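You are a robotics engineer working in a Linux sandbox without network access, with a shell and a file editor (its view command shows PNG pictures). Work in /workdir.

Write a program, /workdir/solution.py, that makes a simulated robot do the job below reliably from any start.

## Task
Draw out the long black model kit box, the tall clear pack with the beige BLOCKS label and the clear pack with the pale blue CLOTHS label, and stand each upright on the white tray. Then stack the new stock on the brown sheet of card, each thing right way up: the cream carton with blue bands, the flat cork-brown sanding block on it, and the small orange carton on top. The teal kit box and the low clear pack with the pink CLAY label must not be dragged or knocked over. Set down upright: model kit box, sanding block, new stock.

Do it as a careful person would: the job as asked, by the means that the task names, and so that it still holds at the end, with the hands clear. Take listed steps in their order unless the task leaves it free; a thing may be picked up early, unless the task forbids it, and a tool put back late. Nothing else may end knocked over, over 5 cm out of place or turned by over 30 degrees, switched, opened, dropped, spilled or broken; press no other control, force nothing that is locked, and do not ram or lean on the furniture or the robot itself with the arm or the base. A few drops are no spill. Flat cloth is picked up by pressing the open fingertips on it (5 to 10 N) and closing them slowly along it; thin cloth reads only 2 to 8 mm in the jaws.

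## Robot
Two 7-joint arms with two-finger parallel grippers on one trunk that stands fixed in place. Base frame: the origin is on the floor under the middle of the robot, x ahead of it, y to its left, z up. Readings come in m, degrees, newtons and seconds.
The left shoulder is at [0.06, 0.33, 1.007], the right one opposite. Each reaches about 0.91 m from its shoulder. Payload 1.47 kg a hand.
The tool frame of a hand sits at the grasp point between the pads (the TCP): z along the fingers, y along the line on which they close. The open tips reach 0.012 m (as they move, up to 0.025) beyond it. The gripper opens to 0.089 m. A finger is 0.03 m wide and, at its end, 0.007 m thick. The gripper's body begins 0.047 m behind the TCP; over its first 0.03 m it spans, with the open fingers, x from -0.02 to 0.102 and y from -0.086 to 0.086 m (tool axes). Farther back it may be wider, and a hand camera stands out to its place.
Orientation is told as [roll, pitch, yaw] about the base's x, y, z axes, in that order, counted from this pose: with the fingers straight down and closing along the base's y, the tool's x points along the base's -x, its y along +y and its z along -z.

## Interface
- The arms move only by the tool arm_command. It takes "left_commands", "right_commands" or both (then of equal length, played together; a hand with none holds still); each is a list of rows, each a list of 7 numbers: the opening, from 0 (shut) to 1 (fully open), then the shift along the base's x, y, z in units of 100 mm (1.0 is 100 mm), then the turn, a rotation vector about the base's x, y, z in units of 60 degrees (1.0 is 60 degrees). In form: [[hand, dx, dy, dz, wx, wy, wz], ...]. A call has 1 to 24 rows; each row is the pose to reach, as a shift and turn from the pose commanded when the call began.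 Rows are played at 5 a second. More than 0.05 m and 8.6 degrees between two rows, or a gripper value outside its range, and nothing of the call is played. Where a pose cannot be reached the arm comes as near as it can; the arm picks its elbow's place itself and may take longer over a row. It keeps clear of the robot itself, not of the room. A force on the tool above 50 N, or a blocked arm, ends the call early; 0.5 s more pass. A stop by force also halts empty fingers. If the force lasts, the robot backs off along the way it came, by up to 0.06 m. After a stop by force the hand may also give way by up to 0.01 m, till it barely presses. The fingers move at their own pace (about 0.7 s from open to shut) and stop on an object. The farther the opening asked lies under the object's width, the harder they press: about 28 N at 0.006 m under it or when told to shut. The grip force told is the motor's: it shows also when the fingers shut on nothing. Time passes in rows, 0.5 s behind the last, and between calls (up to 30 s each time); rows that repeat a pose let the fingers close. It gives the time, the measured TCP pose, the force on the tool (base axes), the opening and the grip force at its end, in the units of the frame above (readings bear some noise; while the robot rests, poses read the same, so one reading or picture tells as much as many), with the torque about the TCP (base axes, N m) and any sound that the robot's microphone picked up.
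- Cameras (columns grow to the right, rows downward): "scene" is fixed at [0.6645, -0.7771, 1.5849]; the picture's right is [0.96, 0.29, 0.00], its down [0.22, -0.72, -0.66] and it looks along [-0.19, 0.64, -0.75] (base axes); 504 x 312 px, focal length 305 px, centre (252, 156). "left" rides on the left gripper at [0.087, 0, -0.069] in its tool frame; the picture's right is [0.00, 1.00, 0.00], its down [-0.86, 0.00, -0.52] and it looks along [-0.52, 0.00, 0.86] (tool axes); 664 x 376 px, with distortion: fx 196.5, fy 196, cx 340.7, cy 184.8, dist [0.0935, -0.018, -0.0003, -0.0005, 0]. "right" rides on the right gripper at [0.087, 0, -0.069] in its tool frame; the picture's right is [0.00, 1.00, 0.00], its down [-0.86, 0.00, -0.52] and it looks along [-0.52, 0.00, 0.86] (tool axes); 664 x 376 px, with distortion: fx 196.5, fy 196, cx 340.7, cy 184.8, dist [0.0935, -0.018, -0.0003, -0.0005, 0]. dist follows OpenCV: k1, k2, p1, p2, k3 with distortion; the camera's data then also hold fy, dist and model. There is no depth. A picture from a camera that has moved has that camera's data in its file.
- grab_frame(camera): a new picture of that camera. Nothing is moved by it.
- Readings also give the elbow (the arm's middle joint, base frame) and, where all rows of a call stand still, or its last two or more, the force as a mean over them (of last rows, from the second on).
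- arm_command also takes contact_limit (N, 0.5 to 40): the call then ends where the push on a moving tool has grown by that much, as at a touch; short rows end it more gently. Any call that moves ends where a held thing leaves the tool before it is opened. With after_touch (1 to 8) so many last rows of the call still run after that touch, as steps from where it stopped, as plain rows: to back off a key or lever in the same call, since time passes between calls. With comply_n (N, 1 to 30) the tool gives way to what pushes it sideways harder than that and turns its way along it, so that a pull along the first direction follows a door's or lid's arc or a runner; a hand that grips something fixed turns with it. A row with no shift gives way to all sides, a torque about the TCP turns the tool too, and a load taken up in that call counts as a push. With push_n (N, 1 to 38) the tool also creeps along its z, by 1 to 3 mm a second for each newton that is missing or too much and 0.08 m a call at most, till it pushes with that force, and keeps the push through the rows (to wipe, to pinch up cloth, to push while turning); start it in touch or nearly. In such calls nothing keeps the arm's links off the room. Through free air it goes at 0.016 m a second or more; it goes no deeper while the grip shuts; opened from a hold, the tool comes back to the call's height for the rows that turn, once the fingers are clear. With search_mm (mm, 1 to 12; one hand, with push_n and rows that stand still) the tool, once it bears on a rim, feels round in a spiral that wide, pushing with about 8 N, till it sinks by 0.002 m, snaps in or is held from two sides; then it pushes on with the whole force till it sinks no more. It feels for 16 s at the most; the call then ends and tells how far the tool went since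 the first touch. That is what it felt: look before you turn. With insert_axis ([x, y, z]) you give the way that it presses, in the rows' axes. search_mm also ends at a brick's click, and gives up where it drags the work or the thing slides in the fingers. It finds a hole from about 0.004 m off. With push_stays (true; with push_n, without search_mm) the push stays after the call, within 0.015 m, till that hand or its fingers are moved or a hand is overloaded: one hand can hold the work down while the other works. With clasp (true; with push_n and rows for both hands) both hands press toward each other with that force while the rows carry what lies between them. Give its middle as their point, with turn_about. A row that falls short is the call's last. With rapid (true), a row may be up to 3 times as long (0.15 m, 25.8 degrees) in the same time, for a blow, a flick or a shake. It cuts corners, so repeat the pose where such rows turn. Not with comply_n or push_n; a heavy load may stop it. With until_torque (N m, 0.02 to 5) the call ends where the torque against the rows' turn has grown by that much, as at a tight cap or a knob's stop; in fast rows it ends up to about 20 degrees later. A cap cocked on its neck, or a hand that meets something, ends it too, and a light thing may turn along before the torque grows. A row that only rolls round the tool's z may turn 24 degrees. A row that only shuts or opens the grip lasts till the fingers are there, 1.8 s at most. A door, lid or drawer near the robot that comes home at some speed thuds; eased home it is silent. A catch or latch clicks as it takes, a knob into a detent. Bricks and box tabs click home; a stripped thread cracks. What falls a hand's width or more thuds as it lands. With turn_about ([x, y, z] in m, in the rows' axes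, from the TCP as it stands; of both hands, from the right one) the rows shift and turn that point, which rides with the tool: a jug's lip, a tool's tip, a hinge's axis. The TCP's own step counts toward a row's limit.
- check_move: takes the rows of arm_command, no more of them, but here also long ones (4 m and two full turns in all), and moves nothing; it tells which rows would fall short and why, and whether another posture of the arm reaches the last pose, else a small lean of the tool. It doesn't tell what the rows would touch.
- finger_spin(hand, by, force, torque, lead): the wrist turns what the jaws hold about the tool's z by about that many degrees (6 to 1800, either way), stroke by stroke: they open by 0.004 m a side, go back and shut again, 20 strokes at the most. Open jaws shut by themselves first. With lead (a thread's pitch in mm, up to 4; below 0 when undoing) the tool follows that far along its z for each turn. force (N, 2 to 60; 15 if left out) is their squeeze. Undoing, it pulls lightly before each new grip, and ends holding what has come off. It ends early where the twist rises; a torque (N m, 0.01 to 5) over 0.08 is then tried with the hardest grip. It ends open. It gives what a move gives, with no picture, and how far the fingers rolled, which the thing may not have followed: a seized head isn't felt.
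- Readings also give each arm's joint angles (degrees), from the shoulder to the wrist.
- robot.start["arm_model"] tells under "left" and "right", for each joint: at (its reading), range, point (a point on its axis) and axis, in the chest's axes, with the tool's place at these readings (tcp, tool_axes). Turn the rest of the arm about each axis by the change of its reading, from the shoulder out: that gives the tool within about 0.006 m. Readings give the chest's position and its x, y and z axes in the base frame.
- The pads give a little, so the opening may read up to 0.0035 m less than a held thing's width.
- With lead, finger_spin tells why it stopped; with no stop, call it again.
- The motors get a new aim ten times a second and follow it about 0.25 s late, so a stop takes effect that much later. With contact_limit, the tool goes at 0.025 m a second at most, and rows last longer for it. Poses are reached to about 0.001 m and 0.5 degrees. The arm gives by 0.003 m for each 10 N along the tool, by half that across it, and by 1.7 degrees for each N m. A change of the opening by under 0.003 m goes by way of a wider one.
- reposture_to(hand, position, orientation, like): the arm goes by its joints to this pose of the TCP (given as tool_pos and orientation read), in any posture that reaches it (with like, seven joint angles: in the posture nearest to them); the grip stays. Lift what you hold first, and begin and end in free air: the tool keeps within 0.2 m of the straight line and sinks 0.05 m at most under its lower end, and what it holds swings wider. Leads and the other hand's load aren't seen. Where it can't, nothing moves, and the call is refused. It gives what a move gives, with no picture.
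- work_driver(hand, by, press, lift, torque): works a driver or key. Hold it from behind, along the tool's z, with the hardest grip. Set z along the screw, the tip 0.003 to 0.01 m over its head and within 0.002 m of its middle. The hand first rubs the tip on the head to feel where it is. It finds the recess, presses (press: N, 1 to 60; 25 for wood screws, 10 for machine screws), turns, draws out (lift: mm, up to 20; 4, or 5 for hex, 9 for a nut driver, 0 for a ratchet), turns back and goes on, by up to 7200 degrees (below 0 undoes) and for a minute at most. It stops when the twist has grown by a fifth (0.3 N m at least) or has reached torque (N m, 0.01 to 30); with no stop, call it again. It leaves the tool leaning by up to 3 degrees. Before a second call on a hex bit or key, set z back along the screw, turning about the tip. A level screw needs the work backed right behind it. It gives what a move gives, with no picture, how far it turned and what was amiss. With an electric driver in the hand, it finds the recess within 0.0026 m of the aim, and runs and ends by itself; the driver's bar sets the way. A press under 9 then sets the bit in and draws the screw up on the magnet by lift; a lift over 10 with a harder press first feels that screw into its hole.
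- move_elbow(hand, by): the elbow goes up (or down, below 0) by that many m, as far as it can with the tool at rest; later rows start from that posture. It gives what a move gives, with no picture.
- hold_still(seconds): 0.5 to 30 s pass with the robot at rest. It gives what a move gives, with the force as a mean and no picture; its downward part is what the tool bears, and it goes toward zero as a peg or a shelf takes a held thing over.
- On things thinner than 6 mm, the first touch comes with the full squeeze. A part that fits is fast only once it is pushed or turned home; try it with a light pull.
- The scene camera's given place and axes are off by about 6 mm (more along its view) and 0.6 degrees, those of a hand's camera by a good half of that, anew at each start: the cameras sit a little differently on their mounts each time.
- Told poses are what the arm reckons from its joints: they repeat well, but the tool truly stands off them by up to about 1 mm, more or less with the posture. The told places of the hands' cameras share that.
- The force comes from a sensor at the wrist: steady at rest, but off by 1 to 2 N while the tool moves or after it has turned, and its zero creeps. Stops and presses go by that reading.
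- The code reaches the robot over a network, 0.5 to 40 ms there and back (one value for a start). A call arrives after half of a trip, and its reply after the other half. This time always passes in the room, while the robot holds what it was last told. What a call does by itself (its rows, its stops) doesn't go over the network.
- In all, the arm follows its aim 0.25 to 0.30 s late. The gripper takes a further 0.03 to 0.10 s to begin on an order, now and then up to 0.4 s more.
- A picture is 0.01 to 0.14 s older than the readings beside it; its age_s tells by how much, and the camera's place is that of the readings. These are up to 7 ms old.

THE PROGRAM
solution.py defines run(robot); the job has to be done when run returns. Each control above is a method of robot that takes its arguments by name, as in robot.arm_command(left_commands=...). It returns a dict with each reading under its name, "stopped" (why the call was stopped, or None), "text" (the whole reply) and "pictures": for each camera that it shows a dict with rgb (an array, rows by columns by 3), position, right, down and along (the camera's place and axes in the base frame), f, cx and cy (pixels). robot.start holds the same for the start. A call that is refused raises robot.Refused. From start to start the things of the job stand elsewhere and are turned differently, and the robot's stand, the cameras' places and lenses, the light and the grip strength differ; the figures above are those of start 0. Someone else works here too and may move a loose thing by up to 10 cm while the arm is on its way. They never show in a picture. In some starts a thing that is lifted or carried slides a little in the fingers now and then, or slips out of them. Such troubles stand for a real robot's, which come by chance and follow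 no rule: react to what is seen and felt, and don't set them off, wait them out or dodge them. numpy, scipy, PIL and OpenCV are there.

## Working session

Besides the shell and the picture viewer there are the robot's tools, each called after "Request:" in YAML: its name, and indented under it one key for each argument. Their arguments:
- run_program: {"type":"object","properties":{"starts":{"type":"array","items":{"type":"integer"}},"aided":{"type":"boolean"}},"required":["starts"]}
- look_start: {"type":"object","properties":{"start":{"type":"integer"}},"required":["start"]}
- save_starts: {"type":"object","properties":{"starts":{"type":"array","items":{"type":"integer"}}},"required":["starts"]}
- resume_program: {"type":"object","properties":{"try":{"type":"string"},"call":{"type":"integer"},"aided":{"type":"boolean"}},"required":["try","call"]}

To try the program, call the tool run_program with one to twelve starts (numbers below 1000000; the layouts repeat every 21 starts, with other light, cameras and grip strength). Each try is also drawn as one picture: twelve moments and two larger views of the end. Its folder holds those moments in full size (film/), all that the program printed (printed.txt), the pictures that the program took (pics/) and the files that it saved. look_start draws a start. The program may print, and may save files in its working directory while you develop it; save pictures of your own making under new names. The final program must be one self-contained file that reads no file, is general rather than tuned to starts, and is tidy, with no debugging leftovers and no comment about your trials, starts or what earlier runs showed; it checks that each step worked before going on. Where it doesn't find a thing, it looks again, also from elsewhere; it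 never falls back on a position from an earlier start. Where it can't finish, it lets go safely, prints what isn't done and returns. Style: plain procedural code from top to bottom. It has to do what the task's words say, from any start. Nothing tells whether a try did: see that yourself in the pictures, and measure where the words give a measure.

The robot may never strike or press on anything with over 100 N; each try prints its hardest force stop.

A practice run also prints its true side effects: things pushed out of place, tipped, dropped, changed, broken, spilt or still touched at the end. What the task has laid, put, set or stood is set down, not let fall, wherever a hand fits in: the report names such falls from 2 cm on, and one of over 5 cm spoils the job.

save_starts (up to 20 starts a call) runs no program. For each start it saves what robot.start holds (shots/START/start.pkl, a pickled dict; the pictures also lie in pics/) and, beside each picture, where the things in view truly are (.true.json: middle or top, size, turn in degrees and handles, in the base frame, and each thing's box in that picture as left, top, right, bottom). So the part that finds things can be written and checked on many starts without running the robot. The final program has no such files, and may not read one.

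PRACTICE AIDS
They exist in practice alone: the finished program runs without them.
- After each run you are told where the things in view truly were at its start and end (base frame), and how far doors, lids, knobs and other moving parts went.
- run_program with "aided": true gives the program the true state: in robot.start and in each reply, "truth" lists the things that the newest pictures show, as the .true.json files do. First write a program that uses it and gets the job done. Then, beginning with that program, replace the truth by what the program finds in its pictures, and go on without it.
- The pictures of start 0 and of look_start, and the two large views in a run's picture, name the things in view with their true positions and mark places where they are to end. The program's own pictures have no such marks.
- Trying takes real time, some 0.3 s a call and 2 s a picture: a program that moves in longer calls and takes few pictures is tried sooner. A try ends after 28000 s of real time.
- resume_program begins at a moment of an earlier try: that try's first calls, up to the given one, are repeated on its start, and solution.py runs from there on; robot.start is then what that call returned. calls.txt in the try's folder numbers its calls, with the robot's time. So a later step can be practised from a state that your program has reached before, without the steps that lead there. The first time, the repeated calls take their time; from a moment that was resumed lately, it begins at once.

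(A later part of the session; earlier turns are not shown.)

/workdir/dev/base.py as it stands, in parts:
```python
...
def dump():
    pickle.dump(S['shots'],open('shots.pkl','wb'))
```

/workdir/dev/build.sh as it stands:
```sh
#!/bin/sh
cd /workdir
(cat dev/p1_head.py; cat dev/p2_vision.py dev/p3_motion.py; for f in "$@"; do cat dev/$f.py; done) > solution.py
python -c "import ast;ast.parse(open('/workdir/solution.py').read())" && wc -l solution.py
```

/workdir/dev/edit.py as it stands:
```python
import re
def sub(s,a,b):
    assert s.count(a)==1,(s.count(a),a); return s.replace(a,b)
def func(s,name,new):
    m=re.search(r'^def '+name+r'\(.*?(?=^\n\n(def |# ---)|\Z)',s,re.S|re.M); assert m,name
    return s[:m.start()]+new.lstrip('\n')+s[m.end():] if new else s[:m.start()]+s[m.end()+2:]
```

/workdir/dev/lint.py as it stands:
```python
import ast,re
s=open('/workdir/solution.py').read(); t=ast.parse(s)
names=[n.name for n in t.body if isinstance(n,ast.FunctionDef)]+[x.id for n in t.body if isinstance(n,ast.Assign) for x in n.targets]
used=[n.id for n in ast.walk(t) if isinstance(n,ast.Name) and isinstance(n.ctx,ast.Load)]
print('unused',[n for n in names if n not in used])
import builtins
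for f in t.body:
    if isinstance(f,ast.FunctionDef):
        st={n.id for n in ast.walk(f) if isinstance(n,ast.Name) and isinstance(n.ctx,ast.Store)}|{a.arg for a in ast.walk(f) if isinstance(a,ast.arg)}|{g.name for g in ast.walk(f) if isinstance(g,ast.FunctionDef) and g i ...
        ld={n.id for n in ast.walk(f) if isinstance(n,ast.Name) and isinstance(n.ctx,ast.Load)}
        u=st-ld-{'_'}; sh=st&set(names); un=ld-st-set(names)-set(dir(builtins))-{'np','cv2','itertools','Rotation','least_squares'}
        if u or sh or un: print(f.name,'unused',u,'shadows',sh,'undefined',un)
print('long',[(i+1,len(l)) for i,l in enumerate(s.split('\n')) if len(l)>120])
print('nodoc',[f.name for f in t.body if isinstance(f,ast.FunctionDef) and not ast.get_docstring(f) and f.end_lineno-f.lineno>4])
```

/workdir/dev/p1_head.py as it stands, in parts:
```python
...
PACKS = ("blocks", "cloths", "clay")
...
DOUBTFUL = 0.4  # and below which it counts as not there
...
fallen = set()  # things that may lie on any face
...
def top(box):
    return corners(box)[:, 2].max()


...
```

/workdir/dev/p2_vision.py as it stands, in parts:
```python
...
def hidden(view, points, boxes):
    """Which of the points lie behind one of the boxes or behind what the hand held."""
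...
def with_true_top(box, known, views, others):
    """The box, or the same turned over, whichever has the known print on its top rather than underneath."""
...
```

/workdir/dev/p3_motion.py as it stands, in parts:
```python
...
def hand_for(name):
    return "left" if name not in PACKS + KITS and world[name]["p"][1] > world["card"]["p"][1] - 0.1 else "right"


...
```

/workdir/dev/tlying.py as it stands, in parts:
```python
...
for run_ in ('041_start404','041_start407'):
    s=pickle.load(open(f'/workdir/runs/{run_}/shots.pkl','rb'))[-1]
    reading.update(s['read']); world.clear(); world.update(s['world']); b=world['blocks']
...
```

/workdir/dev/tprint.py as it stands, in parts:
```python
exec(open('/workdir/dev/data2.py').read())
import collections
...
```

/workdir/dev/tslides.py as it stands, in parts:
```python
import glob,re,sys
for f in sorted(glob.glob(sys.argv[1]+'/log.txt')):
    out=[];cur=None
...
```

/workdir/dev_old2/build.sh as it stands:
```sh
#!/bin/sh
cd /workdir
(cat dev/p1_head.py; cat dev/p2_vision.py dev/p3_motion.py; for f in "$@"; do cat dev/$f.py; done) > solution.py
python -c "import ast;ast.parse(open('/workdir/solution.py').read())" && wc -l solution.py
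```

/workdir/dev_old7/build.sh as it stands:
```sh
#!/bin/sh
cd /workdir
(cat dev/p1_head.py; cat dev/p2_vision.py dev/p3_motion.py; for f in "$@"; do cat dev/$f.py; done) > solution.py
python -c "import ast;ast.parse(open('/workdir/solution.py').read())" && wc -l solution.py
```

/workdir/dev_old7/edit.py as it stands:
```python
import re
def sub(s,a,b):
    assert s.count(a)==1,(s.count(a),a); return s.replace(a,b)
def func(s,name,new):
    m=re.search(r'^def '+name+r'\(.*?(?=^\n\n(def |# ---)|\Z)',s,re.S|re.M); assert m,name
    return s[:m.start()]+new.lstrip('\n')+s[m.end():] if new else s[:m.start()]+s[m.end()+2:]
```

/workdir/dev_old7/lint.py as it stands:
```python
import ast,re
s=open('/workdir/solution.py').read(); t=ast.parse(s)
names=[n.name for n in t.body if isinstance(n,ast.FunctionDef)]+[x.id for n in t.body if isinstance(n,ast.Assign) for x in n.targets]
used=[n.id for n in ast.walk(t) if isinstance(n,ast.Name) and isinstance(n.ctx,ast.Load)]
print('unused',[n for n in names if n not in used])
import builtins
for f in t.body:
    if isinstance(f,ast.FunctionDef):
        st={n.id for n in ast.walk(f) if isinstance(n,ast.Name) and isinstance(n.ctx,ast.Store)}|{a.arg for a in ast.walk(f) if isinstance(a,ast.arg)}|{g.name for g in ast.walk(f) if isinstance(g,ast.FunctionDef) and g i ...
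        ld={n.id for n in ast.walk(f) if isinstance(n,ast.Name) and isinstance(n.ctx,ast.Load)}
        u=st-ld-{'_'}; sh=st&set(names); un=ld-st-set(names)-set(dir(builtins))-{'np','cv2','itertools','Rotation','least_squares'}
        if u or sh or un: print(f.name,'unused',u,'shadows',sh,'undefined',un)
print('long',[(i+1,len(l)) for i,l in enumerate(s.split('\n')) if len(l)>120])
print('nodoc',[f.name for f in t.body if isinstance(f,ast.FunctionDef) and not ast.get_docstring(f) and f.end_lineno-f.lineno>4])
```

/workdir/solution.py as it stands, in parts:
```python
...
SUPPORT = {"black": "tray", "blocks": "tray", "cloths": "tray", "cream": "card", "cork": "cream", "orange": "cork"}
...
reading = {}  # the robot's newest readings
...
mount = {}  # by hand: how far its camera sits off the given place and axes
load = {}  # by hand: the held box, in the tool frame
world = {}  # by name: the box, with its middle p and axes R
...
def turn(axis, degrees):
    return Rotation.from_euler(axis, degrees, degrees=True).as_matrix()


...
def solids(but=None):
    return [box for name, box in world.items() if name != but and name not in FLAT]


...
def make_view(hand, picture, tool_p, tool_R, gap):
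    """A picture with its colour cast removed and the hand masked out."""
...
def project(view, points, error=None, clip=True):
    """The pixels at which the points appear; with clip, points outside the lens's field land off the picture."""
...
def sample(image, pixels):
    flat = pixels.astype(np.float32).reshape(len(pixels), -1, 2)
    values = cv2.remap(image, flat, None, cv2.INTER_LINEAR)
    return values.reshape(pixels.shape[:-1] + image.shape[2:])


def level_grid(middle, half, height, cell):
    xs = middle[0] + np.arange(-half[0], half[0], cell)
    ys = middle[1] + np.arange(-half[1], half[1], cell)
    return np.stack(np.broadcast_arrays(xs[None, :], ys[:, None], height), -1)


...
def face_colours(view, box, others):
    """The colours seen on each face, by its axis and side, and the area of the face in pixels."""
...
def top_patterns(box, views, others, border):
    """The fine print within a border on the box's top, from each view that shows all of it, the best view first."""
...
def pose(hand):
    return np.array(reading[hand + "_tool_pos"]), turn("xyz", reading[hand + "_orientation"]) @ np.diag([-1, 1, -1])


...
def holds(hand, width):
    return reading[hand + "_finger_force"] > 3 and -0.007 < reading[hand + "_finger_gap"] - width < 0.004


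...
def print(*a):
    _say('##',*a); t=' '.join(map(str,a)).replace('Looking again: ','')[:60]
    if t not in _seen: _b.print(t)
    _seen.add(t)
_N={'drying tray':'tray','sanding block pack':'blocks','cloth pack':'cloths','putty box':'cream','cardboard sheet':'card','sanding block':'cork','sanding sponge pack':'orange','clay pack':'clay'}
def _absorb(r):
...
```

```bash
cd /workdir && dev/build.sh && cat dev/tprint.py | head -50; cat > dev/ttop.py <<'E'
import sys,pickle; sys.path.insert(0,'/workdir')
from solution import *
import solution as S
from PIL import Image
shots=pickle.load(open(sys.argv[1]+'/shots.pkl','rb')); name=sys.argv[2]
def view(s):
    S.reading.update(s['read']); h=s['cam']; S.mount.update(shots[-1]['mount'])
    return make_view(h,s['pic'],*pose(h),s['read'][h+'_finger_gap'])
first=[s for s in shots if s['tag'].startswith('survey')]
w=shots[len(first)]['world']; S.world.update(w)
known=top_patterns(w[name],[view(s) for s in first],solids(name),0.009)[0]
def patch(box,v):
    grid = box["p"] + level_grid((0, 0), box["size"] / 2 +.004, box["size"][2] / 2, 0.001) @ box["R"].T
    return np.clip(sample(v['rgb'],project(v,grid)),0,255).astype(np.uint8)
rows=[np.concatenate([patch(w[name],view(s)) for s in first[2:]],1)]
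groups=[];i=0
while i<len(shots)-3:
    if shots[i]['tag'].endswith('review'): groups.append(i); i+=3
    else: i+=1
for i in groups:
    w=shots[i+3]['world']
    if name not in w: continue
    S.world.clear(); S.world.update(w); vs=[view(s) for s in shots[i:i+3]]; box=w[name]; out=[]; pics=[]
    for way in (box,dict(box,R=box['R']@turn('x',180))):
        r=[]
        for v in vs:
            t=top_patterns(way,[v],solids(name),0.004); a=face_colours(v,way,solids(name)).get((2,1),(0,0))[1]
            r.append((round(a),round(float(max(cv2.matchTemplate(t[0],k,cv2.TM_CCOEFF_NORMED).max() for k in (known,cv2.flip(known,-1)))),2) if t else None))
            pics.append(patch(way,v)*(a>0))
        out.append(r)
    print(i,box['R'][:,2].round(1),shots[i]['T'][name]['tilt'],out); rows.append(np.concatenate(pics,1).astype(np.uint8))
n=(len(rows)+1)//2; rows+=[rows[0]*0]*(2*n-len(rows))
im=np.concatenate([np.concatenate(rows[:n],0),np.concatenate(rows[n:],0)],1)
Image.fromarray(im).resize((im.shape[1]*3//2,im.shape[0]*3//2)).save('v/tops.png')
print([t for t in shots[groups[1]]['truth'] if t['name']=='sanding block pack'])
E
python dev/ttop.py runs/043_start416 blocks
```

```text
1480 solution.py
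exec(open('/workdir/dev/data2.py').read())
import collections
def top_pattern(box, views, others, border):
    areas = [face_colours(view, box, others).get((2, 1), (None, 0))[1] for view in views]
    if max(areas) < 300: return None,0
    view = views[np.argmax(areas)]
    grid = level_grid((0, 0), box["size"] / 2 - border, box["size"][2] / 2, 0.001)
    tone = np.log(sample(view["rgb"], project(view, box["p"] + grid @ box["R"].T)) + 5)
    return cv2.GaussianBlur(tone, (0, 0), 1.2) - cv2.GaussianBlur(tone, (0, 0), 5),max(areas)
def match(a,b): return max(cv2.matchTemplate(a,np.ascontiguousarray(x),cv2.TM_CCOEFF_NORMED).max() for x in(b,b[::-1,::-1]))
res=collections.defaultdict(list)
for run in sorted(glob.glob(sys.argv[1])):
    S=shots(run); V=[enter(s) for s in S[:8]]; enter(S[8])
    P={n:top_pattern(world[n],V,solids(n),0.009)[0] for n in SUPPORT if n!='black'}
    i=8; cnt=0
    while i<len(S)-2 and cnt<5:
        if all(s['tag'].endswith('review') for s in S[i:i+3]):
            V=[enter(s) for s in S[i:i+3]]; enter(S[min(i+3,len(S)-1)]); cnt+=1
            for n in P:
                if n in world and not bears(world[n]) and np.linalg.norm((world[n]['p']-V[1]['eye'])[:2])<0.2:
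                    for flip in (0,180) if not upright(world[n]) else (0,):
                        a,ar=top_pattern(dict(world[n],R=world[n]['R']@turn('x',flip)),V,solids(n),0.004)
                        if a is not None: res[n,round(S[i]['T'][n]['tilt']/45)*45].append((round(float(match(a,P[n])),2),round(float(a.std()*1000)),int(ar),run[-2:]))
            i+=3
        else: i+=1
for k in sorted(res): r=sorted(res[k]); print(k,len(r),*r[:7],'...',r[len(r)//2],r[-1])
15 [ 0.9 -0.4  0. ] 90 [[(0, None), (0, None), (310, None)], [(0, None), (0, None), (0, None)]]
20 [ 0.9 -0.4  0. ] 90 [[(0, None), (0, None), (0, None)], [(0, None), (0, None), (0, None)]]
25 [ 0.9 -0.4  0. ] 90 [[(0, None), (0, None), (0, None)], [(0, None), (0, None), (0, None)]]
30 [-0.9  0.4 -0. ] 90 [[(0, None), (0, None), (0, None)], [(0, None), (504, 0.31), (534, 0.38)]]
34 [-0.9  0.4 -0. ] 90 [[(0, None), (0, None), (0, None)], [(0, None), (0, None), (0, None)]]
39 [-0. -0. -1.] 180 [[(0, None), (0, None), (0, None)], [(1957, 0.11), (2921, 0.07), (1939, 0.2)]]
44 [ 0.8 -0.6 -0. ] 90 [[(0, None), (0, None), (0, None)], [(362, 0.27), (0, None), (0, None)]]
49 [ 0.  0. -1.] 180 [[(0, None), (0, None), (0, None)], [(1963, 0.08), (2911, 0.08), (1969, 0.11)]]
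54 [ 0.8 -0.6 -0. ] 90 [[(0, None), (0, None), (0, None)], [(369, 0.26), (0, None), (0, None)]]
59 [ 0.  0. -1.] 180 [[(0, None), (0, None), (0, None)], [(1972, 0.11), (2880, 0.07), (1957, 0.14)]]
64 [-0. -0. -1.] 180 [[(0, None), (0, None), (0, None)], [(2312, 0.17), (2825, 0.07), (1643, 0.15)]]
[{'name': 'sanding block pack', 'centre': [0.491, -0.014, 0.831], 'size': [0.055, 0.08, 0.11], 'yaw': -77.0, 'tilt': 90, 'foot_top_z': [0.804, 0.859]}]
```

View /workdir/v/tops.png

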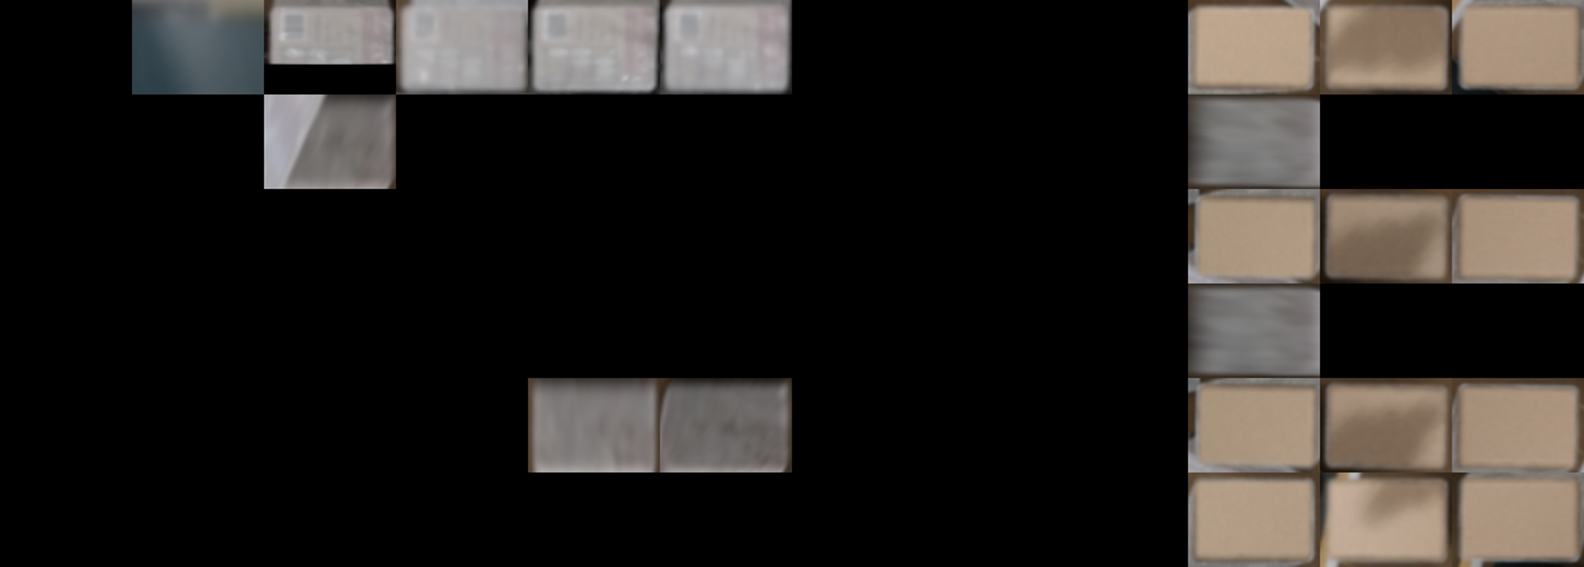

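```bash
cd /workdir && cat > dev/ttop2.py <<'E'
import sys,pickle,glob,os,collections; sys.path.insert(0,'/workdir')
from solution import *
import solution as S
from PIL import Image
res=collections.defaultdict(list)
for run in sorted(glob.glob('runs/0[234]*_start*')):
    if not os.path.exists(run+'/log.txt') or not os.path.exists(run+'/shots.pkl'): continue
    log=open(run+'/log.txt').read()
    if 'true tilt 90' not in log and 'true tilt 180' not in log: continue
    shots=pickle.load(open(run+'/shots.pkl','rb'))
    def view(s):
        S.reading.update(s['read']); h=s['cam']; S.mount.update(shots[-1]['mount'])
        return make_view(h,s['pic'],*pose(h),s['read'][h+'_finger_gap'])
    first=[s for s in shots if s['tag'].startswith('survey')]
    if len(first)!=8: continue
    w=shots[8]['world']; S.world.clear(); S.world.update(w); V=[view(s) for s in first]
    def patch(box,v,b=-.004):
        grid = box["p"] + level_grid((0, 0), box["size"] / 2 -b, box["size"][2] / 2, 0.001) @ box["R"].T
        return np.clip(sample(v['rgb'],project(v,grid)),0,255).astype(np.uint8)
    def tint(p): m=np.log(p.reshape(-1,3).mean(0)+5); return m[0]-m[2]
    known={n:top_patterns(w[n],V,solids(n),0.009)[:1] for n in SUPPORT if n in w}
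    kt={n:tint(patch(w[n],max(V,key=lambda v:face_colours(v,w[n],solids(n)).get((2,1),(0,0))[1]),.009)) for n in known}
    i=8
    while i<len(shots)-3:
        if not all(s['tag'].endswith('review') for s in shots[i:i+3]): i+=1; continue
        w=shots[i+3]['world']; S.world.clear(); S.world.update(w)
        for n in known:
            if n in w and known[n] and shots[i]['T'][n]['tilt']>60:
                for v in [view(s) for s in shots[i:i+3]]:
                    for way in (w[n],dict(w[n],R=w[n]['R']@turn('x',180))):
                        t=top_patterns(way,[v],solids(n),0.004)
                        if t:
                            a=face_colours(v,way,solids(n))[2,1][1]
                            m=max(cv2.matchTemplate(t[0],k,cv2.TM_CCOEFF_NORMED).max() for k in (known[n][0],cv2.flip(known[n][0],-1)))
                            res[n].append((m,a,tint(patch(way,v,.009))-kt[n],patch(way,v)))
        i+=3
pickle.dump(dict(res),open('v/tops.pkl','wb'))
tiles=[]
for n,r in res.items():
    r=sorted([x for x in r if x[1]<1500],key=lambda x:x[0]); print(n,len(r))
    r=[r[k] for k in np.unique(np.linspace(0,len(r)-1,42).astype(int))] if r else []
    for m,a,t,p in r:
        q=np.zeros((86,100,3),np.uint8); q[16:]=cv2.resize(p,(100,70)); cv2.putText(q,f"{m*100:.0f} {a:.0f} {t*100:.0f}",(0,12),0,.42,(255,255,0)); tiles.append(q)
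    tiles+=[tiles[0]*0]*(-len(tiles)%14)
Image.fromarray(np.concatenate([np.concatenate(tiles[k:k+14],1) for k in range(0,len(tiles),14)],0)).save('v/tops2.png')
E
python dev/ttop2.py
```

```text
blocks 20
cream 1
```

View /workdir/v/tops2.png

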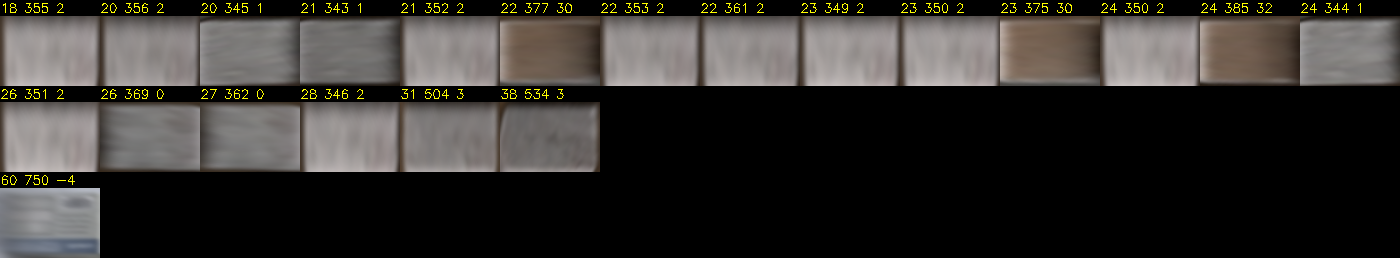

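```bash
cd /workdir && sed -e "s/if 'true tilt 90' not in log and 'true tilt 180' not in log: continue/if 'true tilt' not in log: continue/; s/shots\[i\]\['T'\]\[n\]\['tilt'\]>60/not bears(w[n]) and n!='black'/; s/res\[n\].append/res[n,round(shots[i]['T'][n]['tilt']\/90)*90].append/; /^tiles=/,\$d" dev/ttop2.py > dev/ttop3.py && cat >> dev/ttop3.py <<'E'
for k in sorted(res):
    for lo,hi in((300,700),(700,1200),(1200,1e9)):
        r=np.array([x[:3] for x in res[k] if lo<x[1]<=hi])
        if len(r): print(k,lo,len(r),'match',np.percentile(r[:,0],[0,5,50,100]).round(2),'tint',np.percentile(r[:,2],[0,5,50,95,100]).round(2))
E
python dev/ttop3.py; sed -n '/^def likeness/,/^def edge_agreement/p' dev/p2_vision.py
```

```text
('blocks', 0) 300 1 match [0.75 0.75 0.75 0.75] tint [0.02 0.02 0.02 0.02 0.02]
('blocks', 0) 700 10 match [0.57 0.61 0.73 0.81] tint [-0.01 -0.01  0.    0.02  0.02]
('blocks', 0) 1200 66 match [0.16 0.54 0.8  0.91] tint [-0.03 -0.01  0.01  0.03  0.57]
('blocks', 90) 300 21 match [0.18 0.2  0.23 0.52] tint [-0.01  0.    0.02  0.3   0.32]
('blocks', 90) 700 1 match [0.67 0.67 0.67 0.67] tint [-0.01 -0.01 -0.01 -0.01 -0.01]
('blocks', 90) 1200 3 match [0.45 0.47 0.63 0.77] tint [-0.   -0.   -0.    0.01  0.01]
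('blocks', 180) 1200 12 match [0.07 0.07 0.11 0.2 ] tint [0.25 0.26 0.28 0.32 0.32]
('cloths', 0) 300 15 match [0.57 0.57 0.6  0.8 ] tint [-0.02 -0.    0.01  0.02  0.03]
('cloths', 0) 700 19 match [0.51 0.59 0.65 0.84] tint [-0.02 -0.02  0.01  0.03  0.03]
('cloths', 0) 1200 168 match [0.12 0.54 0.72 0.9 ] tint [-0.03 -0.02  0.01  0.03  0.13]
('cork', 0) 300 1 match [0.88 0.88 0.88 0.88] tint [-0. -0. -0. -0. -0.]
('cork', 0) 700 7 match [0.84 0.85 0.9  0.91] tint [-0.03 -0.02  0.    0.03  0.03]
('cork', 0) 1200 120 match [0.1  0.82 0.89 0.94] tint [-0.11 -0.03  0.02  0.07  0.09]
('cream', 0) 300 6 match [0.79 0.79 0.8  0.81] tint [-0.02 -0.02 -0.01 -0.01 -0.01]
('cream', 0) 700 9 match [0.77 0.77 0.78 0.93] tint [-0.02 -0.02  0.    0.01  0.01]
('cream', 0) 1200 84 match [0.57 0.76 0.92 0.96] tint [-0.08 -0.06  0.01  0.05  0.12]
('cream', 90) 700 1 match [0.6 0.6 0.6 0.6] tint [-0.04 -0.04 -0.04 -0.04 -0.04]
('orange', 0) 300 42 match [0.92 0.95 0.96 0.97] tint [-0.06 -0.04  0.03  0.09  0.1 ]
('orange', 0) 700 47 match [0.06 0.93 0.95 0.97] tint [-0.33 -0.04  0.03  0.11  0.12]
('orange', 0) 1200 56 match [0.03 0.91 0.96 0.98] tint [-0.37 -0.12  0.01  0.1   0.19]
def likeness(name, rgb):
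    """From 0 to 1, how much each colour looks like the main colour of the thing."""
    red, green, blue = np.moveaxis(np.log(rgb + 5), -1, 0)
    warm, yellow, light = red - green, green - blue, rgb.mean(-1)
    if name == "teal":
        return np.interp(warm, (-0.12, -0.02), (1, 0)) * np.interp(yellow, (-0.25, -0.15), (0, 1))
    if name in ("card", "cork", "orange"):
        return np.interp(warm, (0.08, 0.18, 0.4, 0.55), (0, 1, 1, 0)) * np.interp(yellow, (0.05, 0.18), (0, 1))
    grey = np.interp(np.hypot(warm, yellow), (0.1, 0.22), (1, 0))
    if name == "black":
        return grey * np.interp(light, (60, 110), (1, 0))
    if name == "tray":
        return grey * np.interp(light, (40, 110, 190), (0, 0.8, 1))
    if name == "cream":
        return np.maximum(grey, warm < 0) * np.interp(light, (45, 75), (0, 1))
    return grey * np.interp(light, (70, 105), (0, 1))


def least_likeness(name):
    """A fallen thing may show its underside, whose colour is not known."""
    return 0.7 if name in fallen else 0.0


def face_colours(view, box, others):
    """The colours seen on each face, by its axis and side, and the area of the face in pixels."""
    steps = np.linspace(-0.45, 0.45, 12)
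    square = np.array(list(itertools.product(steps, steps)))
    eye = (camera(view)[0] - box["p"]) @ box["R"]
    faces = {}
    for axis in (2,) if box["name"] in FLAT else range(3):
        side = int(np.sign(eye[axis]))
        sight = eye - side * np.eye(3)[axis] * box["size"] / 2
        slant = side * sight[axis] / np.linalg.norm(sight)
        if slant > 0.2:
            points = box["p"] + (np.insert(square, axis, side / 2, axis=1) * box["size"]) @ box["R"].T
            pixels = project(view, points)
            seen = (sample(view["free"], pixels) > 0) & ~hidden(view, points, others)
            area = np.prod(np.delete(box["size"], axis)) * slant * view["focus"][0] ** 2 / (sight @ sight)
            if seen.sum() > 10:
                faces[axis, side] = sample(view["rgb"], pixels)[seen], area * seen.mean()
    return faces


def blue_share(rgb):
    return np.mean(rgb[:, 2] + 5 > 1.2 * (rgb[:, 0] + 5))


def edge_agreement(box, views, others):
```

```bash
cd /workdir && python - <<'E'
exec(open('dev/edit.py').read())
s=open('dev/p2_vision.py').read()
s=func(s,'top_patterns','''def top_patterns(box, views, others, border):
    """The print and tint within a border on the box's top, from each view that shows all of it, the best view first."""
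    grid = box["p"] + level_grid((0, 0), box["size"] / 2 - border, box["size"][2] / 2, 0.001) @ box["R"].T
    found = []
    for view in views:
        pixels = project(view, grid)
        area = face_colours(view, box, others).get((2, 1), (None, 0))[1]
        if area > 300 and sample(view["free"], pixels).all() and not hidden(view, grid, others).any():
            tone = np.log(sample(view["rgb"], pixels) + 5)
            found.append({"area": area, "tint": np.mean(tone[..., 0] - tone[..., 2]),
                          "print": cv2.GaussianBlur(tone, (0, 0), 1.2) - cv2.GaussianBlur(tone, (0, 0), 5)})
    return sorted(found, key=lambda seen: -seen["area"])


def top_match(name, seen, known):
    """How well a face matches the known top. A pack's print is too faint to be told at a slant,
    but its tint differs from that of the underside."""
    alike = max(cv2.matchTemplate(seen["print"], turned, cv2.TM_CCOEFF_NORMED).max()
                for turned in (known["print"], cv2.flip(known["print"], -1)))
    return alike + (name in PACKS) * np.interp(abs(seen["tint"] - known["tint"]), (0.05, 0.12), (0.3, 0))
''')
s=func(s,'with_true_top','''def with_true_top(box, known, views, others):
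    """The box, or the same turned over, whichever has the known print on its top rather than underneath."""
    ways = [box, dict(box, R=box["R"] @ turn("x", 180))]
    matches = [max((top_match(box["name"], seen, known) for seen in top_patterns(way, views, others, 0.004)),
                   default=DOUBTFUL) for way in ways]
    return ways[np.argmax(matches)]
''')
open('dev/p2_vision.py','w').write(s)
E
cat > dev/x_flip.py <<'E'

_rng=np.random.default_rng(); _todo=set(_rng.choice(['blocks','cloths','cloths'],1))|set(_rng.choice(['cream','cork','orange'],1))
_advance=advance
def advance(robot,hand,name):
    global check_tops
    if name not in _todo or load: return _advance(robot,hand,name)
    _todo.discard(name); keep=check_tops; check_tops=lambda views:None
    fallen.add(name); world[name]=dict(world[name],R=world[name]['R']@turn('x',180)); goal=_rng.choice([-.5,.5])
    try:
        for _ in range(6):
            if name not in world or world[name]['R'][2,2]>goal: break
            _advance(robot,hand_for(name),name)
    finally: check_tops=keep; _ev.append(f"FLIP:{name}:{_T[name]['tilt']}")
    world.pop(name,None)
    raise RuntimeError('flipped')
E
dev/build.sh && python dev/lint.py; dev/build.sh spy x_flip
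```

```text
1488 solution.py
unused ['run']
work unused set() shadows set() undefined {'trouble'}
run unused set() shadows set() undefined {'trouble'}
long []
nodoc ['look']
1582 solution.py
```

Request:
run_program:
  starts: [400,401,402,403,404,405,406,407]
  aided: true

```text
start 400: the program ran to its end; ended at 618 s after 307 calls; force stops 0; side effects: none; picture: runs/044_start400/film.png
truly, at the start (base frame, m): model kit box middle [0.52, 0.022, 0.892], turned -90.0 degrees; drying tray middle [0.56, -0.311, 0.806], turned 0.0 degrees; sanding block pack middle [0.484, -0.08, 0.859], turned 71.0 degrees; cloth pack middle [0.612, -0.083, 0.844], turned 0.0 degrees; putty box middle [0.545, 0.29, 0.838], turned -89.0 degrees; cardboard sheet middle [0.55, 0.0, 0.802], turned 0.0 degrees; sanding block middle [0.643, 0.267, 0.815], turned -88.0 degrees; sanding sponge pack middle [0.506, 0.495, 0.822], turned 168.0 degrees; model kit box middle [0.58, 0.105, 0.894], turned -90.0 degrees; clay pack middle [0.52, -0.166, 0.823], turned 0.0 degrees
truly, at the end (base frame, m): model kit box middle [0.559, -0.374, 0.892], turned -90.0 degrees; drying tray middle [0.56, -0.311, 0.806], turned 0.0 degrees; sanding block pack middle [0.63, -0.238, 0.859], turned 90.0 degrees; cloth pack middle [0.49, -0.259, 0.844], turned -180.0 degrees; putty box middle [0.515, -0.038, 0.842], turned 0.0 degrees; cardboard sheet middle [0.55, 0.0, 0.802], turned 0.0 degrees; sanding block middle [0.515, -0.038, 0.895], turned 0.0 degrees; sanding sponge pack middle [0.514, -0.039, 0.932], turned 89.0 degrees; model kit box middle [0.58, 0.105, 0.894], turned -90.0 degrees; clay pack middle [0.52, -0.166, 0.823], turned 0.0 degrees; support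 raft middle [0.45, -0.55, 0.812], turned -90.0 degrees; printed hull middle [0.55, -0.6, 0.815], turned -90.0 degrees
truly, parts that move: curing chamber door turns from 0 (shut) to 115 (open) degrees: 0 at the start, 0 to 0 on the way, 0 at the end; kitchen scale tare button slides from 0 (shut) to 2 (open) mm: -0 at the start, -0 to -0 on the way, -0 at the end
flipped
The job is done.
EV FLIP:cloths:180 cloths^180/180 cloths^90/90 cloths^0/0 slide:cloths:-17 FLIP:cream:90 cream^90/90 cream^0/0 slide:cream:-28 | calls 307 real 1071

start 401: the program ran to its end; ended at 485 s after 267 calls; force stops 0; side effects: none; picture: runs/044_start401/film.png
truly, at the start (base frame, m): model kit box middle [0.47, -0.028, 0.892], turned -90.0 degrees; drying tray middle [0.51, -0.361, 0.806], turned 0.0 degrees; sanding block pack middle [0.455, -0.096, 0.859], turned -90.0 degrees; cloth pack middle [0.465, -0.156, 0.844], turned -90.0 degrees; putty box middle [0.532, 0.433, 0.838], turned -67.0 degrees; cardboard sheet middle [0.5, -0.05, 0.802], turned 0.0 degrees; sanding block middle [0.544, 0.175, 0.815], turned 8.0 degrees; sanding sponge pack middle [0.42, 0.235, 0.822], turned 29.0 degrees; model kit box middle [0.53, 0.055, 0.894], turned -90.0 degrees; clay pack middle [0.47, -0.215, 0.823], turned 0.0 degrees; cockpit print middle [0.74, -0.08, 0.918], turned -90.0 degrees; turret print middle [0.74, -0.018, 0.921], turned -90.0 degrees; loaded build plate middle [0.74, -0.05, 0.856], turned -90.0 degrees
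truly, at the end (base frame, m): model kit box middle [0.51, -0.425, 0.892], turned -90.0 degrees; drying tray middle [0.51, -0.361, 0.806], turned 0.0 degrees; sanding block pack middle [0.58, -0.29, 0.859], turned -90.0 degrees; cloth pack middle [0.44, -0.312, 0.844], turned 0.0 degrees; putty box middle [0.466, -0.087, 0.842], turned 0.0 degrees; cardboard sheet middle [0.5, -0.05, 0.802], turned 0.0 degrees; sanding block middle [0.465, -0.088, 0.895], turned -180.0 degrees; sanding sponge pack middle [0.466, -0.088, 0.932], turned 90.0 degrees; model kit box middle [0.53, 0.055, 0.894], turned -90.0 degrees; clay pack middle [0.47, -0.215, 0.823], turned 0.0 degrees; support raft middle [0.4, -0.6, 0.812], turned -90.0 degrees; printed hull middle [0.5, -0.65, 0.815], turned -90.0 degrees; printed cockpit middle [0.67, 0.42, 0.812], turned -90.0 degrees; printed collar middle [0.67, 0.51, 0.813], turned -50.0 degrees; masking tape middle [0.64, -0.625, 0.809], turned -90.0 degrees
truly, parts that move: curing chamber door turns from 0 (shut) to 115 (open) degrees: 0 at the start, 0 to 0 on the way, 0 at the end
flipped
the sanding block is not where it was
The job is done.
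EV FLIP:cloths:90 cloths^90/90 slide:cloths:-9 cloths^0/0 slide:cloths:-18 cork~8mm@grasp cork FLIP:cork:90 cork^90/90 cork^0/0 slide:cork:-11 | calls 267 real 821

start 402: the program ran to its end; ended at 670 s after 333 calls; force stops 0; side effects: none; picture: runs/044_start402/film.png
truly, at the start (base frame, m): model kit box middle [0.52, 0.022, 0.892], turned -90.0 degrees; drying tray middle [0.56, -0.311, 0.806], turned 0.0 degrees; sanding block pack middle [0.505, -0.046, 0.859], turned -90.0 degrees; cloth pack middle [0.515, -0.106, 0.844], turned -90.0 degrees; putty box middle [0.572, 0.265, 0.838], turned -22.0 degrees; cardboard sheet middle [0.55, 0.0, 0.802], turned 0.0 degrees; sanding block middle [0.627, 0.402, 0.815], turned 80.0 degrees; sanding sponge pack middle [0.441, 0.385, 0.822], turned 34.0 degrees; model kit box middle [0.58, 0.105, 0.894], turned -90.0 degrees; clay pack middle [0.52, -0.165, 0.823], turned 0.0 degrees
truly, at the end (base frame, m): model kit box middle [0.559, -0.376, 0.892], turned -89.0 degrees; drying tray middle [0.56, -0.311, 0.806], turned 0.0 degrees; sanding block pack middle [0.629, -0.242, 0.859], turned -90.0 degrees; cloth pack middle [0.491, -0.263, 0.844], turned 0.0 degrees; putty box middle [0.516, -0.038, 0.842], turned 180.0 degrees; cardboard sheet middle [0.55, 0.0, 0.802], turned 0.0 degrees; sanding block middle [0.517, -0.038, 0.895], turned 0.0 degrees; sanding sponge pack middle [0.516, -0.038, 0.932], turned 90.0 degrees; model kit box middle [0.58, 0.105, 0.894], turned -90.0 degrees; clay pack middle [0.52, -0.165, 0.823], turned 0.0 degrees; support raft middle [0.45, -0.55, 0.812], turned -90.0 degrees; printed hull middle [0.55, -0.6, 0.815], turned -90.0 degrees
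truly, parts that move: curing chamber door turns from 0 (shut) to 115 (open) degrees: 0 at the start, 0 to 0 on the way, 0 at the end; kitchen scale tare button slides from 0 (shut) to 2 (open) mm: -0 at the start, -0 to -0 on the way, -0 at the end
flipped
the cream carton is not where it was
The job is done.
EV FLIP:cloths:90 cloths^90/90 slide:cloths:-8 cloths^0/0 FLIP:cream:90 cream^90/90 cream^90/90 cream^90/90 cream^0/0 slide:cream:-24 | calls 333 real 1213

start 403: the program ran to its end; ended at 542 s after 339 calls; force stops 0; side effects: none; picture: runs/044_start403/film.png
truly, at the start (base frame, m): model kit box middle [0.47, 0.022, 0.892], turned -90.0 degrees; drying tray middle [0.51, -0.311, 0.806], turned 0.0 degrees; sanding block pack middle [0.455, -0.046, 0.859], turned -90.0 degrees; cloth pack middle [0.577, -0.08, 0.844], turned -84.0 degrees; putty box middle [0.54, 0.23, 0.838], turned 161.0 degrees; cardboard sheet middle [0.5, 0.0, 0.802], turned 0.0 degrees; sanding block middle [0.557, 0.406, 0.815], turned 49.0 degrees; sanding sponge pack middle [0.483, 0.572, 0.822], turned 176.0 degrees; model kit box middle [0.53, 0.105, 0.894], turned -90.0 degrees; clay pack middle [0.47, -0.164, 0.823], turned 1.0 degrees; cockpit print middle [0.74, -0.03, 0.918], turned -90.0 degrees; turret print middle [0.74, 0.032, 0.921], turned -90.0 degrees; loaded build plate middle [0.74, 0.0, 0.856], turned -90.0 degrees; printed turret middle [0.72, 0.29, 0.817], turned -70.0 degrees; printed cockpit middle [0.72, 0.21, 0.814], turned -70.0 degrees; steel parts tray middle [0.72, 0.25, 0.81], turned -88.0 degrees
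truly, at the end (base frame, m): model kit box middle [0.508, -0.375, 0.892], turned -90.0 degrees; drying tray middle [0.51, -0.311, 0.806], turned 0.0 degrees; sanding block pack middle [0.58, -0.241, 0.859], turned -90.0 degrees; cloth pack middle [0.44, -0.262, 0.844], turned 0.0 degrees; putty box middle [0.465, -0.038, 0.842], turned 180.0 degrees; cardboard sheet middle [0.5, 0.0, 0.802], turned 0.0 degrees; sanding block middle [0.521, 0.39, 0.855], turned 9.0 degrees; sanding sponge pack middle [0.483, 0.572, 0.822], turned 176.0 degrees; model kit box middle [0.53, 0.105, 0.894], turned -90.0 degrees; clay pack middle [0.47, -0.164, 0.823], turned 1.0 degrees; support raft middle [0.4, -0.55, 0.812], turned -90.0 degrees; printed hull middle [0.5, -0.6, 0.815], turned -90.0 degrees; printed cockpit middle [0.67, 0.47, 0.812], turned -90.0 degrees; masking tape middle [0.64, -0.575, 0.809], turned -90.0 degrees
truly, parts that move: curing chamber door turns from 0 (shut) to 115 (open) degrees: 0 at the start, 0 to 0 on the way, 0 at the end; kitchen scale tare button slides from 0 (shut) to 2 (open) mm: -0 at the start, -0 to -0 on the way, -0 at the end
flipped
the left hand fell short of its goal
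While clearing the hands: the left hand fell short of its go
Not done: the sanding block on the cream carton; the orange 
EV FLIP:cloths:90 cloths^90/90 cloths^0/0 slide:cloths:-19 FLIP:cork:145 | calls 339 real 1006

start 404: the program ran to its end; ended at 572 s after 320 calls; force stops 0; side effects: none; picture: runs/044_start404/film.png
truly, at the start (base frame, m): model kit box middle [0.47, -0.028, 0.892], turned -90.0 degrees; drying tray middle [0.51, -0.361, 0.806], turned 0.0 degrees; sanding block pack middle [0.455, -0.096, 0.859], turned -90.0 degrees; cloth pack middle [0.465, -0.156, 0.844], turned -90.0 degrees; putty box middle [0.463, 0.446, 0.838], turned 45.0 degrees; cardboard sheet middle [0.5, -0.05, 0.802], turned 0.0 degrees; sanding block middle [0.576, 0.336, 0.815], turned 1.0 degrees; sanding sponge pack middle [0.465, 0.218, 0.822], turned 11.0 degrees; model kit box middle [0.53, 0.055, 0.894], turned -90.0 degrees; clay pack middle [0.47, -0.215, 0.823], turned 0.0 degrees; printed cockpit middle [0.72, 0.16, 0.814], turned -70.0 degrees; printed turret middle [0.72, 0.24, 0.817], turned -70.0 degrees; steel parts tray middle [0.72, 0.2, 0.81], turned -88.0 degrees; turret print middle [0.74, -0.018, 0.921], turned -90.0 degrees; cockpit print middle [0.74, -0.08, 0.918], turned -90.0 degrees; loaded build plate middle [0.74, -0.05, 0.856], turned -90.0 degrees
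truly, at the end (base frame, m): model kit box middle [0.509, -0.424, 0.892], turned -90.0 degrees; drying tray middle [0.51, -0.361, 0.806], turned 0.0 degrees; sanding block pack middle [0.58, -0.291, 0.859], turned -90.0 degrees; cloth pack middle [0.436, -0.309, 0.844], turned 0.0 degrees; putty box middle [0.464, -0.09, 0.842], turned 0.0 degrees; cardboard sheet middle [0.5, -0.05, 0.802], turned 0.0 degrees; sanding block middle [0.463, -0.09, 0.895], turned 0.0 degrees; sanding sponge pack middle [0.464, -0.09, 0.932], turned 90.0 degrees; model kit box middle [0.53, 0.055, 0.894], turned -90.0 degrees; clay pack middle [0.47, -0.215, 0.823], turned 0.0 degrees; support raft middle [0.4, -0.6, 0.812], turned -90.0 degrees; printed hull middle [0.5, -0.65, 0.815], turned -90.0 degrees; printed cockpit middle [0.67, 0.42, 0.812], turned -90.0 degrees; printed collar middle [0.67, 0.51, 0.813], turned -50.0 degrees
truly, parts that move: curing chamber door turns from 0 (shut) to 115 (open) degrees: 0 at the start, 0 to 0 on the way, 0 at the end
flipped
the orange carton slipped out of the fingers
The job is done.
EV FLIP:cloths:90 cloths^90/90 cloths^0/0 slide:cloths:-20 FLIP:orange:180 orange^180/180 orange^90/90 orange^0/0 orange^0/0 | calls 320 real 989

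start 405: the program ran to its end; ended at 194 s after 74 calls; force stops 0; side effects: kit tender tipped; kit tender is still touched; picture: runs/044_start405/film.png
truly, at the start (base frame, m): model kit box middle [0.52, 0.072, 0.892], turned -90.0 degrees; drying tray middle [0.56, -0.261, 0.806], turned 0.0 degrees; sanding block pack middle [0.505, 0.004, 0.859], turned -90.0 degrees; cloth pack middle [0.515, -0.056, 0.844], turned -90.0 degrees; putty box middle [0.617, 0.262, 0.838], turned 169.0 degrees; cardboard sheet middle [0.55, 0.05, 0.802], turned 0.0 degrees; sanding block middle [0.617, 0.432, 0.815], turned 35.0 degrees; sanding sponge pack middle [0.578, 0.572, 0.822], turned -98.0 degrees; model kit box middle [0.58, 0.155, 0.894], turned -90.0 degrees; clay pack middle [0.52, -0.115, 0.823], turned 0.0 degrees; turret print middle [0.79, 0.082, 0.921], turned -90.0 degrees
truly, at the end (base frame, m): model kit box middle [0.297, 0.078, 0.823], turned -90.0 degrees; drying tray middle [0.56, -0.261, 0.806], turned 0.0 degrees; sanding block pack middle [0.505, 0.004, 0.859], turned -90.0 degrees; cloth pack middle [0.515, -0.056, 0.844], turned -90.0 degrees; putty box middle [0.617, 0.262, 0.838], turned 169.0 degrees; cardboard sheet middle [0.55, 0.05, 0.802], turned 0.0 degrees; sanding block middle [0.617, 0.432, 0.815], turned 35.0 degrees; sanding sponge pack middle [0.578, 0.572, 0.822], turned -98.0 degrees; model kit box middle [0.58, 0.155, 0.894], turned -91.0 degrees; clay pack middle [0.52, -0.116, 0.823], turned 0.0 degrees; support raft middle [0.45, -0.5, 0.812], turned -90.0 degrees; printed hull middle [0.55, -0.55, 0.815], turned -90.0 degrees
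truly, parts that move: curing chamber door turns from 0 (shut) to 115 (open) degrees: 0 at the start, 0 to 0 on the way, 0 at the end
the black kit box slipped out of the fingers
Not found: the black kit box
Not done: the black kit box on the tray; the BLOCKS pack on 
EV black~70mm@review | calls 74 real 530

start 406: the program ran to its end; ended at 491 s after 265 calls; force stops 0; side effects: none; picture: runs/044_start406/film.png
truly, at the start (base frame, m): model kit box middle [0.57, -0.028, 0.892], turned -90.0 degrees; drying tray middle [0.61, -0.361, 0.806], turned 0.0 degrees; sanding block pack middle [0.692, -0.155, 0.859], turned -134.0 degrees; cloth pack middle [0.565, -0.156, 0.844], turned -90.0 degrees; putty box middle [0.48, 0.214, 0.838], turned 87.0 degrees; cardboard sheet middle [0.6, -0.05, 0.802], turned 0.0 degrees; sanding block middle [0.618, 0.207, 0.815], turned 167.0 degrees; sanding sponge pack middle [0.564, 0.465, 0.822], turned 70.0 degrees; model kit box middle [0.63, 0.055, 0.894], turned -90.0 degrees; clay pack middle [0.57, -0.216, 0.823], turned 0.0 degrees
truly, at the end (base frame, m): model kit box middle [0.61, -0.425, 0.892], turned -90.0 degrees; drying tray middle [0.61, -0.361, 0.806], turned 0.0 degrees; sanding block pack middle [0.68, -0.292, 0.859], turned -90.0 degrees; cloth pack middle [0.542, -0.314, 0.844], turned 0.0 degrees; putty box middle [0.565, -0.089, 0.842], turned 0.0 degrees; cardboard sheet middle [0.6, -0.05, 0.802], turned 0.0 degrees; sanding block middle [0.566, -0.088, 0.895], turned 180.0 degrees; sanding sponge pack middle [0.566, -0.089, 0.932], turned 90.0 degrees; model kit box middle [0.63, 0.055, 0.894], turned -90.0 degrees; clay pack middle [0.57, -0.216, 0.823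], turned 0.0 degrees; support raft middle [0.5, -0.6, 0.812], turned -90.0 degrees
truly, parts that move: curing chamber door turns from 0 (shut) to 115 (open) degrees: 0 at the start, 0 to 0 on the way, 0 at the end; kitchen scale tare button slides from 0 (shut) to 2 (open) mm: -0 at the start, -0 to -0 on the way, -0 at the end
the CLOTHS pack is not between the fingers
flipped
the orange carton slipped out of the fingers
The job is done.
EV FLIP:cloths:90 cloths^90/90 cloths^0/0 slide:cloths:-24 FLIP:orange:90 orange^90/90 thud@231 slide:orange:65 orange^0/0 slide:orange:-75 | calls 265 real 877

start 407: the program ran to its end; ended at 563 s after 312 calls; force stops 0; side effects: none; picture: runs/044_start407/film.png
truly, at the start (base frame, m): model kit box middle [0.47, -0.028, 0.892], turned -90.0 degrees; drying tray middle [0.51, -0.361, 0.806], turned 0.0 degrees; sanding block pack middle [0.455, -0.096, 0.859], turned -90.0 degrees; cloth pack middle [0.465, -0.156, 0.844], turned -90.0 degrees; putty box middle [0.377, 0.21, 0.838], turned -95.0 degrees; cardboard sheet middle [0.5, -0.05, 0.802], turned 0.0 degrees; sanding block middle [0.554, 0.189, 0.815], turned -10.0 degrees; sanding sponge pack middle [0.432, 0.406, 0.822], turned 25.0 degrees; model kit box middle [0.53, 0.055, 0.894], turned -90.0 degrees; clay pack middle [0.47, -0.215, 0.823], turned 0.0 degrees; printed turret middle [0.72, 0.24, 0.817], turned -70.0 degrees; printed cockpit middle [0.72, 0.16, 0.814], turned -70.0 degrees; steel parts tray middle [0.72, 0.2, 0.81], turned -88.0 degrees; cockpit print middle [0.74, -0.08, 0.918], turned -90.0 degrees; turret print middle [0.74, -0.018, 0.921], turned -90.0 degrees; printed cockpit middle [0.67, 0.42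, 0.812], turned -90.0 degrees
truly, at the end (base frame, m): model kit box middle [0.509, -0.426, 0.892], turned -91.0 degrees; drying tray middle [0.51, -0.361, 0.806], turned 0.0 degrees; sanding block pack middle [0.579, -0.293, 0.859], turned -89.0 degrees; cloth pack middle [0.44, -0.313, 0.844], turned 0.0 degrees; putty box middle [0.467, -0.089, 0.842], turned 180.0 degrees; cardboard sheet middle [0.5, -0.05, 0.802], turned 0.0 degrees; sanding block middle [0.467, -0.091, 0.895], turned 0.0 degrees; sanding sponge pack middle [0.468, -0.09, 0.932], turned 89.0 degrees; model kit box middle [0.53, 0.055, 0.894], turned -90.0 degrees; clay pack middle [0.47, -0.215, 0.823], turned 0.0 degrees; support raft middle [0.4, -0.6, 0.812], turned -90.0 degrees; printed hull middle [0.5, -0.65, 0.815], turned -90.0 degrees; printed cockpit middle [0.67, 0.42, 0.812], turned -90.0 degrees; printed collar middle [0.67, 0.51, 0.813], turned -50.0 degrees
truly, parts that move: curing chamber door turns from 0 (shut) to 115 (open) degrees: 0 at the start, 0 to 0 on the way, 0 at the end
flipped
the cream carton is not where it was
The job is done.
EV FLIP:cloths:90 cloths^90/90 slide:cloths:-7 cloths^0/0 slide:cloths:-19 cream~59mm@grasp cream FLIP:cork:179 cork^180/179 cork^90/90 cork^0/0 slide:cork:-9 | calls 312 real 981
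```

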